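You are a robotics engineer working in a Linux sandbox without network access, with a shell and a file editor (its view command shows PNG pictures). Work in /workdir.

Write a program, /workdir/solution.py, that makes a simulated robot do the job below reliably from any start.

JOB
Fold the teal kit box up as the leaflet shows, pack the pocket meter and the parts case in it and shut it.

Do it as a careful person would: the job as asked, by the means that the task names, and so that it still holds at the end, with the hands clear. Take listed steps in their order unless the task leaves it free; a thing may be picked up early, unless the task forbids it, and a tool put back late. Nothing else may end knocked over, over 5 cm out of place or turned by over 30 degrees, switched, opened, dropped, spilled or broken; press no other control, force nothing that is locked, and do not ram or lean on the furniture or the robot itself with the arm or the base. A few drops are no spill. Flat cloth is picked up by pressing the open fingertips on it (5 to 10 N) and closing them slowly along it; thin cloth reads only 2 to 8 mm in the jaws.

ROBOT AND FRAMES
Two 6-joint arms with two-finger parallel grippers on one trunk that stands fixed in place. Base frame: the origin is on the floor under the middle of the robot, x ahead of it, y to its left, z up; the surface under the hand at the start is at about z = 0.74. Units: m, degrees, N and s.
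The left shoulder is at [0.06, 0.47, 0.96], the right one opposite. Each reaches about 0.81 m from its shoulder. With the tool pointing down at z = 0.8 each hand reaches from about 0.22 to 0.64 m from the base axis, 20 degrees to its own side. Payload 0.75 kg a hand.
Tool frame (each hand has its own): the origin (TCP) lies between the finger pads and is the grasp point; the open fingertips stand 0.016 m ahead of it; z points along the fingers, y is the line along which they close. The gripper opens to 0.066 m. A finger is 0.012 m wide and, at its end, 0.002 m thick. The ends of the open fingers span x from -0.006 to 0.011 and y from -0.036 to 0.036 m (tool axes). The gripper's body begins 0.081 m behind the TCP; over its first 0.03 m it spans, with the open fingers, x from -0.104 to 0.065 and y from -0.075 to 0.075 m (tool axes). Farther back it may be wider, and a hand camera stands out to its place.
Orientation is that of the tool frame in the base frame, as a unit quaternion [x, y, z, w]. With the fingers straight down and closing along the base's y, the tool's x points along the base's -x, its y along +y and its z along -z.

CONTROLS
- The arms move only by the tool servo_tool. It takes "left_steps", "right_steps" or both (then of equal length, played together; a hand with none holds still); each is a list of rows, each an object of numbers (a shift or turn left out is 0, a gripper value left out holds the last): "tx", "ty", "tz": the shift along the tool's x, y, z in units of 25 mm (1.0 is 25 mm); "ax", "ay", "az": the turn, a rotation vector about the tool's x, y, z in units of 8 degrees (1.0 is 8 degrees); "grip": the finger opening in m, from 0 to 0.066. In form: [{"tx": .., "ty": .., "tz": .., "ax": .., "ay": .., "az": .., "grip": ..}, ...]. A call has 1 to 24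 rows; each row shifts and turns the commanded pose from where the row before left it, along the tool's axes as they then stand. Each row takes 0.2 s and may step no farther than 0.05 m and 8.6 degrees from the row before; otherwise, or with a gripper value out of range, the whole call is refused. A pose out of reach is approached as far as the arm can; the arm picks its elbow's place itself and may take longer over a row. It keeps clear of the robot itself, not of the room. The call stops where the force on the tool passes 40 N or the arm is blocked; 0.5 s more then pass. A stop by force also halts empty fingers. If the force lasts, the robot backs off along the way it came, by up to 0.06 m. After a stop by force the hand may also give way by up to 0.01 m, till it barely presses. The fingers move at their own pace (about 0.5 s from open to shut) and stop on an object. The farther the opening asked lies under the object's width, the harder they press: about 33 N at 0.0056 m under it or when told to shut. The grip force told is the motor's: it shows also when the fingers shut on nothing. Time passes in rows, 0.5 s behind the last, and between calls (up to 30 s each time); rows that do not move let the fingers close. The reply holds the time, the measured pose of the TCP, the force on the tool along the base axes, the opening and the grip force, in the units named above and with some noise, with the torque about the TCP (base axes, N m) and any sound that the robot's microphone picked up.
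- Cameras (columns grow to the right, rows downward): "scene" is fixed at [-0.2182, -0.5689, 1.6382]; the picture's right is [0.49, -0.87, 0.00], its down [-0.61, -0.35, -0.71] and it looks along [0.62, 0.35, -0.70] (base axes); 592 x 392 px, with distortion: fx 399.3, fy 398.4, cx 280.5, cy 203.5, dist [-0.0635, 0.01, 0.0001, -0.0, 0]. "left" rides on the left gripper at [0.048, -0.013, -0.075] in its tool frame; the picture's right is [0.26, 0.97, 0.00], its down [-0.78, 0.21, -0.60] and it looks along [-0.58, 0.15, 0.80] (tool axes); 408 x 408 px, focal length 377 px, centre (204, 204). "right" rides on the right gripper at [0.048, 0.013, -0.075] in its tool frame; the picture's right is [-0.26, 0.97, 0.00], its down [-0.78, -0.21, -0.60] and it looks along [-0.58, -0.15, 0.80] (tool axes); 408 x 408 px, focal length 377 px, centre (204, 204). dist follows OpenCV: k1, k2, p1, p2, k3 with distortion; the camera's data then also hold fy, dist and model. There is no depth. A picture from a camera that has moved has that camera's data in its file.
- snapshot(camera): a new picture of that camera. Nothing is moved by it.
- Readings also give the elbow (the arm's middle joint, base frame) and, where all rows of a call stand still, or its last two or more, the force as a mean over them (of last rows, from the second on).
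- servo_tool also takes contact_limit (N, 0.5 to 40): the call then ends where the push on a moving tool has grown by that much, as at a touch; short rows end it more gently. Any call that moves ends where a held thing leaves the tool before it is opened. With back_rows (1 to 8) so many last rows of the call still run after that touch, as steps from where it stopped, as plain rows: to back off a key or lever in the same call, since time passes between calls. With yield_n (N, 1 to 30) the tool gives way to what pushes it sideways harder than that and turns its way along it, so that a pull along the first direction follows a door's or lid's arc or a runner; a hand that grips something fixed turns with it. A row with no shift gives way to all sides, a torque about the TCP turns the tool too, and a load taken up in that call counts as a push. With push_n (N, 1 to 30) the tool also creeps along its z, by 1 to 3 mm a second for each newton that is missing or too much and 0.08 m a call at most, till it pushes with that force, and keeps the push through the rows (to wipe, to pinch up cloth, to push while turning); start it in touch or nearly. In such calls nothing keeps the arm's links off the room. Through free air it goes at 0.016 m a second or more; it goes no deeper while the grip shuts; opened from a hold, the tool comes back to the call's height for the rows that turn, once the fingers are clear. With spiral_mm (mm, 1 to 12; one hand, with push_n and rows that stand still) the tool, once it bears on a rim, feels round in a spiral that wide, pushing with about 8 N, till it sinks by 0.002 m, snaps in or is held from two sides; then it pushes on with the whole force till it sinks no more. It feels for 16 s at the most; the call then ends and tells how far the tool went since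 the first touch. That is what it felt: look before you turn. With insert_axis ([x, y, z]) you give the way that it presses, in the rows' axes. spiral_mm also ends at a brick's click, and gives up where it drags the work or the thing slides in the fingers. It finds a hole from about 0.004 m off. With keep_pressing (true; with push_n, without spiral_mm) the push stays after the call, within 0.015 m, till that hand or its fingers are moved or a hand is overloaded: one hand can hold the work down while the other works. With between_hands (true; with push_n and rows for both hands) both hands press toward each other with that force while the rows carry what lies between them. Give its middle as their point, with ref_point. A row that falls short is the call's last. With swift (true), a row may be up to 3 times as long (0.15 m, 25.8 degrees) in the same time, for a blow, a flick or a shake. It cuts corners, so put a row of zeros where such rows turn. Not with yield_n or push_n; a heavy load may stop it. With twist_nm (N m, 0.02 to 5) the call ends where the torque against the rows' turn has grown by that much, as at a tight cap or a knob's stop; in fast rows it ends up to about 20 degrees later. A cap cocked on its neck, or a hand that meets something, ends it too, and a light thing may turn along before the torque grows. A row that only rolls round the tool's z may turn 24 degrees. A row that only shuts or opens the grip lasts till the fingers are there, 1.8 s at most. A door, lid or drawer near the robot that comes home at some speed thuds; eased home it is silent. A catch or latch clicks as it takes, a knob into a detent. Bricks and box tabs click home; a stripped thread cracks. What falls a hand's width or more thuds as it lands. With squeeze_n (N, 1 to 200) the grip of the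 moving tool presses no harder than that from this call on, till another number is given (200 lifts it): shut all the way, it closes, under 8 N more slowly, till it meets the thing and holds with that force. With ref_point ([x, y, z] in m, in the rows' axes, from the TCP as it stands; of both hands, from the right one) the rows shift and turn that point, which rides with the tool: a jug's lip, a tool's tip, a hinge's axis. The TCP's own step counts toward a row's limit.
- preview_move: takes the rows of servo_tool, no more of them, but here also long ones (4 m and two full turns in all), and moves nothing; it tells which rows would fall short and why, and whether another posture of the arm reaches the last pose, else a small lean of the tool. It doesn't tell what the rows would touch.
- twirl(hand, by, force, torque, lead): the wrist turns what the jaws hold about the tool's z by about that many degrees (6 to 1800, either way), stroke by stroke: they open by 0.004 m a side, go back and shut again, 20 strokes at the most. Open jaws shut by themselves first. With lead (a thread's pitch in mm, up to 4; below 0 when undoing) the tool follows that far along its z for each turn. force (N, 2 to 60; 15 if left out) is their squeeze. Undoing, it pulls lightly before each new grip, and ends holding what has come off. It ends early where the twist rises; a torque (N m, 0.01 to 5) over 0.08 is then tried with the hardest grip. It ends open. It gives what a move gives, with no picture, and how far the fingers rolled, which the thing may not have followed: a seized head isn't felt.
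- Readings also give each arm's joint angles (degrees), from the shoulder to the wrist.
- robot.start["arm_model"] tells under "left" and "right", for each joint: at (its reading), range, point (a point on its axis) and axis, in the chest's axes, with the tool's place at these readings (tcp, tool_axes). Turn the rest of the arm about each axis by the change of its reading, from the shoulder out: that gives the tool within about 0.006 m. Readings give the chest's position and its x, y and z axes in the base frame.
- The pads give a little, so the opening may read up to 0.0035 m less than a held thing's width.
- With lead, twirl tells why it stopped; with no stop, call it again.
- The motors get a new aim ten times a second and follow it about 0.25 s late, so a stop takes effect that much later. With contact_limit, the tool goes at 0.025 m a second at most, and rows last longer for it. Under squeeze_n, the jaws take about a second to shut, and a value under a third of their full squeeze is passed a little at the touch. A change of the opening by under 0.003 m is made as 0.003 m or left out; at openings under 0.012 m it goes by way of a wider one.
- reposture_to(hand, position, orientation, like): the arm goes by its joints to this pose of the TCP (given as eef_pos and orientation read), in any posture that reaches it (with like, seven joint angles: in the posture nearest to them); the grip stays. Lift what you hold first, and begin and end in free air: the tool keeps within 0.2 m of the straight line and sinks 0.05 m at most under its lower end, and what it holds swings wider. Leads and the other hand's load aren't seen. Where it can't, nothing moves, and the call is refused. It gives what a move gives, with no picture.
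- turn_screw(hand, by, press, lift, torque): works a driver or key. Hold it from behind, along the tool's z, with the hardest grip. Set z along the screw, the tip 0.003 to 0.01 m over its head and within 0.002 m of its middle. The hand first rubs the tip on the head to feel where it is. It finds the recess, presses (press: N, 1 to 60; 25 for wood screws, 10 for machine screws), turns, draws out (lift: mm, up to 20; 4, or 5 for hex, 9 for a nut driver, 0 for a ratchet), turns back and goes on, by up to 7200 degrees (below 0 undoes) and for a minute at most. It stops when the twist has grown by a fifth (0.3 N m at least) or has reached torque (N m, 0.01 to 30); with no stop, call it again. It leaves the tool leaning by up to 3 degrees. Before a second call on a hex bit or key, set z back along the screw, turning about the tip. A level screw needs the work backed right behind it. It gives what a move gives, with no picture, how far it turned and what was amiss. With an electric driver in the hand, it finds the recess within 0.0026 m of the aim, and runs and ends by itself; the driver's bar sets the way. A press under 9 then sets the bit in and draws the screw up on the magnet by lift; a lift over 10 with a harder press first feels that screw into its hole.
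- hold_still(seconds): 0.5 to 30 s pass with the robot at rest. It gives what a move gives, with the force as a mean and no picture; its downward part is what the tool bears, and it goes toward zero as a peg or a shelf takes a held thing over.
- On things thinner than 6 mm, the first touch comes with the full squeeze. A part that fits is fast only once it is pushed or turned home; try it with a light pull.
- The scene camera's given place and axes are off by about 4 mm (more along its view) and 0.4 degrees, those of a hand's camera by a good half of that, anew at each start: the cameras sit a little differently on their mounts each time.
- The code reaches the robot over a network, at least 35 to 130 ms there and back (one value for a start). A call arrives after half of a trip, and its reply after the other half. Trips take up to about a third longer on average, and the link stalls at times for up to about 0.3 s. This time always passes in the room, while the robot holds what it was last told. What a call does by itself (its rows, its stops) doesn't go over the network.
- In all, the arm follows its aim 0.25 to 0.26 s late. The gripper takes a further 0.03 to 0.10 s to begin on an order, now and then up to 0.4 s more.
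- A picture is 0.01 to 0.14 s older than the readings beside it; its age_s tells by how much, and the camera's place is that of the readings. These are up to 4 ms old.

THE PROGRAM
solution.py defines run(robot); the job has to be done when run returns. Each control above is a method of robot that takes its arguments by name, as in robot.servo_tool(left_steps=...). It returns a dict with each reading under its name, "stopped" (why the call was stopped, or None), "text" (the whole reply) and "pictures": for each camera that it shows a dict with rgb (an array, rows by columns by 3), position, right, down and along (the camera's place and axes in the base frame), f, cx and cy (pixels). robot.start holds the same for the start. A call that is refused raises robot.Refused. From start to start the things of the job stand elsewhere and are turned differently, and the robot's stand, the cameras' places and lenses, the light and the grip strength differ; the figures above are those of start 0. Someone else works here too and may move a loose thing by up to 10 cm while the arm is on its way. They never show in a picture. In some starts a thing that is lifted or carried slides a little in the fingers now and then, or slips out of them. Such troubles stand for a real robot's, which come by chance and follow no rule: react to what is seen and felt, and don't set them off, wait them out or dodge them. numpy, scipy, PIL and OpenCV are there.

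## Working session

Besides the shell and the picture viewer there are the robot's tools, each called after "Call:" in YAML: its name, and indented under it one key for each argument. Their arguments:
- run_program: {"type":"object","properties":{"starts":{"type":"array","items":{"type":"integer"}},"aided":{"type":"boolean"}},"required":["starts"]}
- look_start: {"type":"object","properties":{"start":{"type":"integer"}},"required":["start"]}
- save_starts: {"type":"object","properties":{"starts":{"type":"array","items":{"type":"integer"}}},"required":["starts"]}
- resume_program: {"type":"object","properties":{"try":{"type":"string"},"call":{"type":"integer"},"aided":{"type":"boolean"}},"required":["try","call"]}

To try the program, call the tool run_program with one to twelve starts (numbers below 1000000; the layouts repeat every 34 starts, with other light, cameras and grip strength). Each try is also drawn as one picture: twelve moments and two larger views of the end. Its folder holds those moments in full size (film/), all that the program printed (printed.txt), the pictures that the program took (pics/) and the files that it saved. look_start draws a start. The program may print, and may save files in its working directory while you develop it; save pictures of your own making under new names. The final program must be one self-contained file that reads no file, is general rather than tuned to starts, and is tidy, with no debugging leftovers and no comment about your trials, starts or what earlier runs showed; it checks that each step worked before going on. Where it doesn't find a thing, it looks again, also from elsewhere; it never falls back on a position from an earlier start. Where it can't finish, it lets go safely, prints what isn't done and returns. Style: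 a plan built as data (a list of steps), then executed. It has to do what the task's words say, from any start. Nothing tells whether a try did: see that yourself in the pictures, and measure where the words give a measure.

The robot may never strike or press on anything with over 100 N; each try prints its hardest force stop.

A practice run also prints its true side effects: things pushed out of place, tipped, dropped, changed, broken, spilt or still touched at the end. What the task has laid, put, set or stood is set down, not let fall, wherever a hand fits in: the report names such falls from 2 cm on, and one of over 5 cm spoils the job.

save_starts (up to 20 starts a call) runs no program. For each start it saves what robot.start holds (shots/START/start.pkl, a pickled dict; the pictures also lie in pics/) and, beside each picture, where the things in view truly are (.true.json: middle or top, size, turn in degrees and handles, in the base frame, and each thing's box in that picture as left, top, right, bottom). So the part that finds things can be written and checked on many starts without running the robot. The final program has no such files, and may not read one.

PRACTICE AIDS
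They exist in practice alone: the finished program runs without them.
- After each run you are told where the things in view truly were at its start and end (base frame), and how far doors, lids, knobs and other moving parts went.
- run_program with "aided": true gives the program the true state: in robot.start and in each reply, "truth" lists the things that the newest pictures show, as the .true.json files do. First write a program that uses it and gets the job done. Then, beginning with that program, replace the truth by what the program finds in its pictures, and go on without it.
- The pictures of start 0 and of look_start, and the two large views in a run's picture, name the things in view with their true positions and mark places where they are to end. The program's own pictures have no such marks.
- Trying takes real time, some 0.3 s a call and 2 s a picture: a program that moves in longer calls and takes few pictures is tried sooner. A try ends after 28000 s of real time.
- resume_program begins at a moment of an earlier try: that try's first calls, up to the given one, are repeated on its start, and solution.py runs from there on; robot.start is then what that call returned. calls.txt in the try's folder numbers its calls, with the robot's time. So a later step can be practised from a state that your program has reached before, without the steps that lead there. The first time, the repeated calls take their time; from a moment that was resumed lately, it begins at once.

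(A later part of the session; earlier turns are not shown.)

```bash
cd /workdir; ./o | grep -v 'hold'
```

```text
== /workdir/runs/039_start0
#7 at pocket meter l tip [-37.1 298.8 4.3] err [-0.7 1.3 0.3] 0.1d F [3.2 -2.4 5.0] w65.9 | [0.414, -0.004] 169.0 0 
#8 gripped l tip [-36.4 298.4 4.2] err [-0.0 0.9 0.2] 0.2d F [-0.2 -1.1 -1.6] w51.1 | [0.414, -0.004] 169.0 0 
#12 down l tip [35.0 387.9 4.6] err [2.3 0.6 1.6] 0.5d F [-5.0 -0.4 5.7] w51.1 | [0.414, -0.004] 169.0 0 
#23 dragged l tip [-18.5 117.8 4.9] err [-3.1 3.3 0.6] 1.0d F [11.1 -9.5 -1.3] w65.9 | [0.4, 0.091] 179.0 0 
#23 dragged r tip [1.0 -187.9 3.1] err [0.4 -1.2 -1.2] 0.2d F [-8.4 -15.2 10.6] w65.9 | [0.4, 0.091] 179.0 0 
#36 touch l tip [-103.8 49.1 2.7] err [0.7 -0.9 3.7] 1.7d F [-17.4 12.2 18.7] w61.6 | [0.399, 0.091] 179.0 0 
#37 lifted l tip [-78.5 49.5 38.8] err [15.4 2.6 3.0] 2.3d F [-1.2 1.2 -8.5] w60.1 | [0.4, 0.09] 177.0 0 
#38 slipped l tip [-116.8 46.6 26.9] err [-0.3 -0.3 0.3] 0.2d F [2.4 -1.6 4.7] w60.1 | [0.4, 0.09] 177.0 0 
#40 touch l tip [-105.7 45.7 2.4] err [-0.2 -1.6 3.4] 0.8d F [-15.2 6.6 18.2] w61.6 | [0.4, 0.09] 177.0 0 
#41 lifted l tip [-91.3 45.8 36.0] err [3.7 0.3 0.4] 1.8d F [-12.7 3.5 -5.2] w61.6 | [0.401, 0.089] 176.0 0 rs=42
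#42 off l tip [-117.8 44.5 27.4] err [-0.2 -1.4 0.9] 0.4d F [3.2 -2.8 5.3] w60.1 | [0.401, 0.089] 176.0 0 rs=16
#45 swept l tip [-52.1 49.3 29.7] err [2.7 -0.7 1.1] 1.0d F [-14.8 8.3 10.9] w12.1 | [0.402, 0.089] 176.0 0 rbe=-7 rfe=-7 rs=139
#46 dwelt 5 l tip [-50.5 49.0 28.1] err [4.2 -1.0 -0.5] 1.1d F [-12.9 6.3 9.0] w12.5 | [0.402, 0.089] 176.0 0 rbe=-17 rfe=-17 rs=142
#47 rest l tip [-80.1 49.8 40.0] err [0.8 -0.1 1.4] 0.4d F [9.5 -11.5 -4.7] w40.2 | [0.402, 0.089] 176.0 0 rbe=-3 rfe=-3 rs=82
#49 dwelt 10 l tip [-48.6 49.5 28.7] err [6.2 -0.5 0.1] 1.3d F [-9.2 5.8 8.6] w12.5 | [0.402, 0.089] 176.0 0 rbe=-20 rfe=-20 rs=143
#50 rest l tip [-79.7 49.1 40.1] err [1.2 -0.8 1.5] 0.5d F [9.4 -11.0 -6.1] w40.2 | [0.402, 0.089] 176.0 0 rbe=-7 rfe=-7 rs=85
#52 dwelt 20 l tip [-47.3 49.4 27.9] err [7.4 -0.5 -0.8] 1.4d F [-7.5 4.1 8.4] w12.5 | [0.402, 0.089] 176.0 0 rbe=-24 rfe=-24 rs=145
#53 rest l tip [-80.2 48.3 39.4] err [0.7 -0.6 0.8] 0.6d F [10.2 -11.4 -6.7] w41.0 | [0.402, 0.09] 176.0 0 rbe=-10 rfe=-10 rs=86
#55 dwelt 30 l tip [-47.8 48.1 27.3] err [6.9 -0.9 -1.4] 1.6d F [-7.1 2.4 8.1] w11.3 | [0.402, 0.09] 176.0 0 rbe=-25 rfe=-25 rs=145
#58 done l tip [-80.8 48.0 89.7] err [0.0 -0.9 1.1] 0.2d F [-0.5 1.7 -9.7] w40.6 | [0.402, 0.09] 176.0 0 rbe=-11 rfe=-11 rs=86
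#68 dragged l tip [-10.1 109.2 5.3] err [-2.7 1.5 1.0] 0.7d F [12.2 -7.1 -1.4] w65.9 | [0.364, 0.098] 179.0 0 rbe=-11 rfe=-11 rs=86
#68 dragged r tip [-5.6 -196.3 3.2] err [-3.4 -2.4 -1.1] 0.9d F [12.5 11.0 -2.7] w65.9 | [0.364, 0.098] 179.0 0 rbe=-11 rfe=-11 rs=86
#81 touch l tip [104.7 50.7 1.8] err [-0.8 0.7 2.7] 1.1d F [25.1 -12.1 -6.2] w60.8 | [0.363, 0.098] 179.0 0 rbe=-11 rfe=-11 rs=86
#82 lifted l tip [75.7 40.3 30.0] err [-21.1 -6.1 -4.9] 3.5d F [15.4 -13.3 -6.7] w59.7 | [0.36, 0.099] -179.0 0 ls=10 rbe=-11 rfe=-11 rs=86
#83 slipped l tip [120.9 43.5 27.0] err [1.6 -1.5 0.4] 0.4d F [-16.8 12.8 3.9] w59.7 | [0.36, 0.099] -179.0 0 ls=10 rbe=-11 rfe=-11 rs=86
#85 touch l tip [104.0 43.2 2.8] err [-4.3 -2.1 3.8] 1.3d F [23.0 -12.6 -5.0] w60.8 | [0.36, 0.099] -179.0 0 ls=11 rbe=-11 rfe=-11 rs=86
#86 lifted l tip [81.6 43.6 36.8] err [-9.9 -0.0 0.8] 2.4d F [20.4 -10.8 -5.0] w60.5 | [0.36, 0.099] -179.0 0 ls=59 rbe=-11 rfe=-11 rs=86
#87 off l tip [113.9 45.5 25.1] err [-0.2 0.4 -1.4] 0.3d F [-16.0 12.8 2.9] w59.7 | [0.36, 0.099] -179.0 0 ls=26 rbe=-11 rfe=-11 rs=86
#90 swept l tip [49.2 48.5 31.4] err [-5.5 -0.6 2.7] 1.3d F [4.8 0.3 13.8] w10.9 | [0.36, 0.099] -178.0 0 lbe=-7 lfe=-7 ls=139 rbe=-11 rfe=-11 rs=86
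#91 dwelt 30 l tip [45.3 48.4 26.1] err [-9.3 -0.7 -2.6] 1.7d F [1.7 0.1 10.8] w11.3 | [0.36, 0.099] -178.0 0 lbe=-33 lfe=-33 ls=148 rbe=-11 rfe=-11 rs=86
#94 done l tip [81.1 48.5 92.7] err [0.3 -0.1 4.1] 0.2d F [-1.5 1.6 -7.4] w40.2 | [0.36, 0.099] -178.0 0 lbe=-15 lfe=-15 ls=88 rbe=-11 rfe=-11 rs=86
#104 dragged l tip [-0.3 104.0 4.6] err [2.3 1.2 0.3] 0.6d F [-7.0 15.9 12.6] w65.9 | [0.37, -0.002] -180.0 0 lbe=-15 lfe=-15 ls=88 rbe=-11 rfe=-11 rs=86
#104 dragged r tip [-2.6 -201.9 4.0] err [-0.0 -3.1 -0.3] 0.5d F [9.5 9.7 -1.0] w65.9 | [0.37, -0.002] -180.0 0 lbe=-15 lfe=-15 ls=88 rbe=-11 rfe=-11 rs=86
#110  l tip [-50.3 302.4 141.5] err [-0.3 -0.6 1.5] 0.5d F [10.1 -8.4 -3.4] w65.9 | [0.37, -0.003] -180.0 0 lbe=-15 lfe=-15 ls=88 rbe=-11 rfe=-11 rs=86
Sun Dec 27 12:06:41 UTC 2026
```

```bash
cd /workdir && ls && cat dev/motion.py
```

```text
dev
mk
mont
o
pics
res
runs
shots
solution.py
start0
view
import numpy as np, os, sys, time, pickle
import cv2
from scipy.spatial.transform import Rotation as Rot
np.set_printoptions(precision=4, suppress=True, linewidth=200)
HANDS=('left','right')
SH={'left':np.array([0.06,0.47,0.96]),'right':np.array([0.06,-0.47,0.96])}
TIP=np.array([0.003,0,0.016])
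UP=np.array([0,0,1.])
def unit(v):
    v=np.asarray(v,float); return v/np.linalg.norm(v)
def Rx(d):
    c,s=np.cos(np.radians(d)),np.sin(np.radians(d)); return np.array([[1,0,0],[0,c,-s],[0,s,c]])
def Ry(d):
    c,s=np.cos(np.radians(d)),np.sin(np.radians(d)); return np.array([[c,0,s],[0,1,0],[-s,0,c]])
def Rz(d):
    c,s=np.cos(np.radians(d)),np.sin(np.radians(d)); return np.array([[c,-s,0],[s,c,0],[0,0,1]])
def rotv(v): return Rot.from_rotvec(np.radians(v)).as_matrix()
def vrot(R): return np.degrees(Rot.from_matrix(R).as_rotvec())
def rot(axis,deg): return rotv(unit(axis)*deg)
DOWN=np.diag([-1.,1,-1])
def tool(az,tilt,roll=0): return Rz(az)@Ry(-tilt)@DOWN@Rz(roll)
def frame(z,y):
    z=unit(z); y=unit(np.asarray(y,float)-z*np.dot(y,z)); return np.array([np.cross(y,z),y,z]).T
def azim(h,p):
    d=np.asarray(p)-SH[h]; return np.degrees(np.arctan2(d[1],d[0]))
def ik(h,p,R):
    w=p-0.2*R[:,2]-SH[h]
    az=np.degrees(np.arctan2(w[1],w[0])); r=np.hypot(w[0],w[1]); d=np.linalg.norm(w)
    a,b=0.30594,0.3
    c=(d*d-a*a-b*b)/(2*a*b)
    if abs(c)>1: return None
    e=np.degrees(np.arccos(c))
    q2=np.degrees(np.arctan2(r,w[2])-np.arctan2(b*np.sin(np.radians(e)),a+b*c))-11.31; q4=e+11.31
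    F=Rz(az)@Ry(q2+q4-90); z=F.T@R[:,2]
    q6=np.degrees(np.arccos(np.clip(z[0],-1,1))); q5=np.degrees(np.arctan2(z[1],-z[2]))
    y=(F@Rx(q5)@Ry(q6)).T@R[:,1]
    return np.array([az,q2,q4,q5,q6,np.degrees(np.arctan2(y[2],y[1]))])
def fk(h,q):
    A=Rz(q[0]); el=SH[h]+A@Ry(q[1])@np.array([0.06,0,0.3]); F=A@Ry(q[1]+q[2]-90); w=el+F[:,0]*0.3
    G=F@Rx(q[3])@Ry(q[4]); T=G@Rx(q[5])
    return w+0.2*G[:,0],np.array([-T[:,2],T[:,1],T[:,0]]).T,np.array([UP,A[:,1],A[:,1],F[:,0],G[:,1],G[:,0]]),np.array([SH[h],SH[h],el,w,w,w])
def pose(r,h): return np.array(r[h+'_eef_pos']),Rot.from_quat(r[h+'_orientation']).as_matrix()
def gravity(h,q):
    p,R,ax,o=fk(h,q)
    masses=[(0.54,o[2],2),(1.0,(o[2]+o[3])/2,3),(1.0,0.6*o[3]+0.4*p-0.006*R[:,0],6)]
    g=np.zeros(6)
    for m,c,n in masses: g[:n]+=m*(np.cross(c-o[:n],-UP)*ax[:n]).sum(1)
    return g
SAG=np.array([0,-1.5,-0.95,-9.6,-4.3,-46]); FR0=np.array([0.18,0.53,0.55,0.17,0.31,0.24]); FR1=np.array([0,0.5,0,0.3,0,0])
KP=np.array([2.0,4.3,4.3,0.4,0.65,0.15])
def spheres(h,q,w):
    p,R,ax,o=fk(h,q); S=[]
    for s in (-1,1):
        S+=[(0.003,s*(w/2+0.001),0.012,0.004),(0.003,s*(w/2+0.002),0.002,0.007)]
        for z,hw,t in ((-0.012,0.006,0.005),(-0.028,0.009,0.007),(-0.045,0.012,0.009),(-0.06,0.016,0.011)):
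            S+=[(0.004+k*hw,s*(w/2+t),z,t+0.002) for k in (-1,1)]
    S+=[(x,y,-0.097,0.02) for x in (-0.016,0.016) for y in (-0.057,-0.028,0,0.028,0.057)]
    S+=[(0.048,-0.013 if h=='left' else 0.013,-0.08,0.018),(-0.083,-0.008,-0.108,0.028),(-0.083,0.008,-0.108,0.028),(-0.05,0,-0.118,0.02)]
    S+=[(0,0,z,0.033) for z in (-0.13,-0.165,-0.2)]
    S=np.array(S); S[:,:3]=p+S[:,:3]@R.T
    return np.r_[S,[[*(o[3]+(o[2]-o[3])*t),0.035] for t in (0.15,0.3,0.5,0.7,1)]]
def plate(S): return (np.hypot(np.maximum(S[:,0]-0.18,0),np.maximum(S[:,2]-0.835,0))-S[:,3]).min()
def gap(A,B): return (np.linalg.norm(A[:,None,:3]-B[None,:,:3],axis=2)-A[:,None,3]-B[None,:,3]).min()
class Bot:
    def __init__(s,robot):
        s.robot=robot; s.r=robot.start; s.log=[]; s.truth={}; s.n=0; s.rest={}; s.lost=set()
        s.cmd={h:pose(s.r,h) for h in HANDS}
        s.off={h:np.zeros(6) for h in HANDS}; s.dp={h:np.zeros(3) for h in HANDS}
        s.goal={h:s.where(h) for h in HANDS}
        s.bias={h:np.zeros((2,6)) for h in HANDS}
        s.grip={h:s.r[h+'_gripper_width'] for h in HANDS}
        s.out=open('out.txt','w'); s.note(s.r,'start',None)
    def say(s,*a): print(*a,file=s.out,flush=True)
    def note(s,r,kind,arg):
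        for t in r.get('truth',[]): s.truth[t['name'].replace('teal kit box ','')]=t
        if 'left_eef_pos' in r: s.r=r
        extra=[l for l in r['text'].split('\n') if not l.startswith(('left_','right_','chest','t:','taken')) and 'joints allow' not in l and 'stops so far' not in l]
        if extra: s.say('   >>',extra)
        s.log.append(dict(kind=kind,arg=arg,r=r,read=s.r,cmd=dict(s.cmd),truth=dict(s.truth),n=s.n,goal=dict(s.goal),bias={h:v.copy() for h,v in s.bias.items()},grip=dict(s.grip),t=s.r['t']))
    def save(s): pickle.dump(s.log,open('log.pkl','wb'))
    def snap(s,cam):
        r=s.robot.snapshot(camera=cam); s.n+=1; s.note(r,'snap',cam); return r['pictures'][cam]
    def q(s,h): return ik(h,*pose(s.r,h))
    def true(s,h,q):
        p,R,ax,_=fk(h,q); R=rotv(s.off[h]@ax)@R
        return p+s.dp[h]+R@TIP,R
    def where(s,h): return s.true(h,s.q(h))
    def joints(s,h,tip,R):
        p=np.asarray(tip)-R@TIP-s.dp[h]; Rr=R
        for i in range(3):
            q=ik(h,p,Rr)
            if q is None: return None
            Rr=rotv(-s.off[h]@fk(h,q)[2])@R
        return ik(h,p,Rr)
    def sync(s,h,q=None):
        p,R=fk(h,q)[:2] if q is not None else pose(s.r,h)
        r=s.robot.reposture_to(hand=h,position=list(map(float,p)),orientation=list(map(float,Rot.from_matrix(R).as_quat()))); s.n+=1
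        s.cmd[h]=(p,R); s.note(r,'repost',h); s.goal[h]=s.where(h)
    def line(s,h,wps,step=0.02,turn=5):
        p0,R0=s.goal[h]; out=[]
        for p1,R1 in wps:
            p1=np.asarray(p1,float); R1=R0 if R1 is None else R1; rv=vrot(R0.T@R1)
            n=int(max(1,np.ceil(np.linalg.norm(p1-p0)/step-1e-6),np.ceil(np.linalg.norm(rv)/turn-1e-6)))
            out+=[s.joints(h,p0+(p1-p0)*i/n,R0@rotv(rv*i/n)) for i in range(1,n+1)]
            p0,R0=p1,R1
        assert all(q is not None for q in out),'unreachable'
        return out
    def jline(s,h,tip,R):
        q0=s.q(h); q1=s.joints(h,tip,R); assert q1 is not None,'unreachable'
        n=int(max(1,np.ceil(np.max(abs(q1-q0)/[3,3,4,6,5,7]))))
        return [q0+(q1-q0)*i/n for i in range(1,n+1)]
    def commands(s,h,qs,force,still=False):
        at=s.q(h); out=[]; way=np.zeros(6); run=np.zeros(6)
        for i,q in enumerate(qs):
            d=q-at; new=np.sign(d)*(abs(d)>0.04)*(not still)
            run=np.where(new*way<0,0,run)+abs(d)*abs(new); way=new
            at=np.where(way!=0,q,at); load=sag=SAG*gravity(h,q)
            if force is not None:
                p,R,ax,o=fk(h,q); f=np.asarray(force,float); f=f[i] if f.ndim>1 else f; at_=f[3:] if len(f)>3 else np.zeros(3)
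                load=load+np.cross(ax,p+R@(TIP+at_)-o)@f[:3]/KP
            out.append(q+load+way*(FR0+FR1*np.maximum(abs(load),abs(sag)))+np.where(way>0,s.bias[h][0],np.where(way<0,s.bias[h][1],s.bias[h].mean(0))))
        s.rest[h]=q+load+s.bias[h].mean(0)
        return out,way*(run>0.5)
    def play(s,paths,grip=None,force=None,learn=False,still=(),**kw):
        grip=grip or {}; force=force or {}
        grips={h:np.broadcast_to(g,len(paths[h])) if h in paths else [g] for h,g in grip.items()}; grip={h:float(g[-1]) for h,g in grips.items()}
        n=max(len(v) for v in paths.values()); cm={}; ways={}
        g=min(gap(*[spheres(h,paths[h][min(i,len(paths[h])-1)] if h in paths else s.q(h),grip.get(h,s.grip[h])) for h in HANDS]) for i in range(n))
        if g<0.01: s.say('   hands near',round(g*1000))
        if g<-0.015: raise SystemExit
        g=min(plate(spheres(h,q,grip.get(h,s.grip[h]))) for h,v in paths.items() for q in v)
        if g<0.01: s.say('   plate near',round(g*1000))
        for h,v in paths.items():
            c,ways[h]=s.commands(h,v,force.get(h),h in still); cm[h]=[fk(h,q)[:2] for q in c+[c[-1]]*(n-len(c))]
            s.goal[h]=s.true(h,v[-1])
        s.grip.update(grip); moving=paths; paths=dict(paths)
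        for h in HANDS:
            if h not in paths and s.rest.get(h) is not None and 'squeeze_n' not in kw: paths[h]=None; cm[h]=[fk(h,s.rest[h])[:2]]*n; s.rest[h]=None
        rows={h:[] for h in paths}; cur={h:s.cmd[h] for h in paths}; after={h:[] for h in paths}
        for i in range(n):
            m=max(int(np.ceil(max(np.linalg.norm(cm[h][i][0]-cur[h][0])/0.048,np.linalg.norm(vrot(cur[h][1].T@cm[h][i][1]))/8.4,1e-3))) for h in paths)
            for h in paths:
                dp=(cm[h][i][0]-cur[h][0])/m; rv=vrot(cur[h][1].T@cm[h][i][1])/m
                for k in range(m):
                    row=dict(zip(['tx','ty','tz','ax','ay','az'],map(float,[*(dp@cur[h][1]/0.025),*(rv/8)])))
                    if h in grip: row['grip']=float(grips[h][min(i,len(grips[h])-1)])
                    rows[h].append(row); cur[h]=(cur[h][0]+dp,cur[h][1]@rotv(rv)); after[h].append(cur[h])
        n=len(next(iter(rows.values())))
        for k in range(0,n,24):
            r=s.robot.servo_tool(**{h+'_steps':rows[h][k:k+24] for h in paths},**kw); s.n+=1
            for h in paths: s.cmd[h]=after[h][min(k+24,n)-1]
            s.note(r,'servo',dict(q={h:v[-1] for h,v in moving.items()},way=ways,last=k+24>=n,force=force,learn=learn))
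            if r['stopped']:
                for h in paths: q=s.q(h); s.cmd[h]=fk(h,q+SAG*gravity(h,q))[:2]; s.goal[h]=s.where(h); s.lost.add(h); s.rest[h]=None
                return r
            if 'out of reach' in r['text']:
                s.save(); raise SystemExit
        if learn:
            for h,v in moving.items():
                e=np.clip(v[-1]-s.q(h),-1,1)
                s.bias[h][0]+=0.6*e*(ways[h]>0); s.bias[h][1]+=0.6*e*(ways[h]<0)
        return r
    def go(s,h,wps,grip=None,force=None,step=0.02,turn=5,**kw):
        return s.play({h:s.line(h,wps,step,turn)},None if grip is None else {h:grip},{h:force},**kw)
    def to(s,h,p,R=None,**kw): return s.go(h,[(p,R)],**kw)
    def fly(s,h,p,R,grip=None):
        if h in s.lost: q=s.q(h); s.sync(h,q+SAG*gravity(h,q)); s.lost.discard(h)
        p=np.asarray(p,float); q0=s.q(h); q1=s.joints(h,p,R); assert q1 is not None,'unreachable'
        o='left' if h=='right' else 'right'; other=spheres(o,s.q(o),s.grip[o]); side=np.array([0,1 if h=='left' else -1,0])
        def seg(a,b):
            n=int(max(1,np.ceil(np.max(abs(b-a)/[3,3,4,6,5,7])))); return [a+(b-a)*i/n for i in range(1,n+1)]
        best=None; zmin=min(p[2],s.where(h)[0][2])
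        for back,up in ((0,0),(0,.04),(.06,.03),(.12,.03),(.18,.06)):
            via=[q0]+([s.joints(h,t+side*back+UP*up,Q) for t,Q in (s.where(h),(p,R))] if back+up else [])+[q1]
            if any(v is None for v in via): continue
            qs=sum((seg(a,b) for a,b in zip(via,via[1:])),[]); S=[spheres(h,q,0.066) for q in qs]
            g=min(min(gap(x,other)-0.015,plate(x)-0.005,(x[:,2]-x[:,3]).min()-min(zmin-0.015,0.81)) for x in S)
            if best is None or g>best[0]+0.002: best=(g,qs)
            if g>0: break
        if best[0]<0: s.say('   tight fly',round(best[0]*1000))
        return s.play({h:best[1]},None if grip is None else {h:grip},learn=True)
    def settle(s,h,tol=0.001):
        for i in range(3):
            if np.linalg.norm(s.where(h)[0]-s.goal[h][0])<tol: break
            s.play({h:[s.joints(h,*s.goal[h])]*1},learn=True)
    def box(s):
        t=s.truth['teal kit box']; c=np.array(t['centre']); c[2]=0.74; yaw=t['yaw']-180
        a,b=s.truth.get('front wall'),s.truth.get('lid')
        return c,Rz(yaw)
    def show(s,h,tag=''):
        p,R=s.where(h); pc,Rc=s.goal[h]; t=s.truth.get('teal kit box'); c,B=s.box()
        ang=' '.join('%s=%.0f'%(''.join(w[0] for w in k.split())+('d' if k=='lid' else ''),v['now']) for k,v in sorted(s.truth.items()) if 'now' in v and abs(v['now'])>0.9)
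        f=lambda v,k=1000:'[%s]'%' '.join('%.1f'%x for x in np.asarray(v)*k)
        s.say(f'#{s.n} {tag} {h[0]} tip',f((p-c)@B),'err',f((p-pc)@B),'%.1fd'%np.linalg.norm(vrot(R@Rc.T)),'F',f(np.array(s.r[h+'_contact_force'])@B,1),'w%.1f'%(s.r[h+'_gripper_width']*1000),'| box',t['centre'],t['yaw'],t['tilt'],ang)
CAL={0:dict(left=([0.708,-0.04,-0.04,-2.909,0.148,4.926],[0,0,1]),right=([-0.6525,-0.43,-0.43,1.34,-0.475,1.58],[-2.5,4,1.3]))}
def run(robot):
    b=Bot(robot)
    for h in HANDS: b.off[h]=np.array(CAL[0][h][0]); b.dp[h]=np.array(CAL[0][h][1])/1000; b.goal[h]=b.where(h)
    if os.path.exists('/workdir/dev/resume.pkl'):
        st=pickle.load(open('/workdir/dev/resume.pkl','rb'))
        if abs(st['t']-b.r['t'])<0.5 and b.r['t']>0: b.cmd=st['cmd']; b.n=st['n']; b.bias=st['bias']; b.grip=st['grip']; b.goal=st['goal']; b.truth={**st['truth'],**b.truth}
    try: body(b)
    except SystemExit: pass
    finally: b.save()
```

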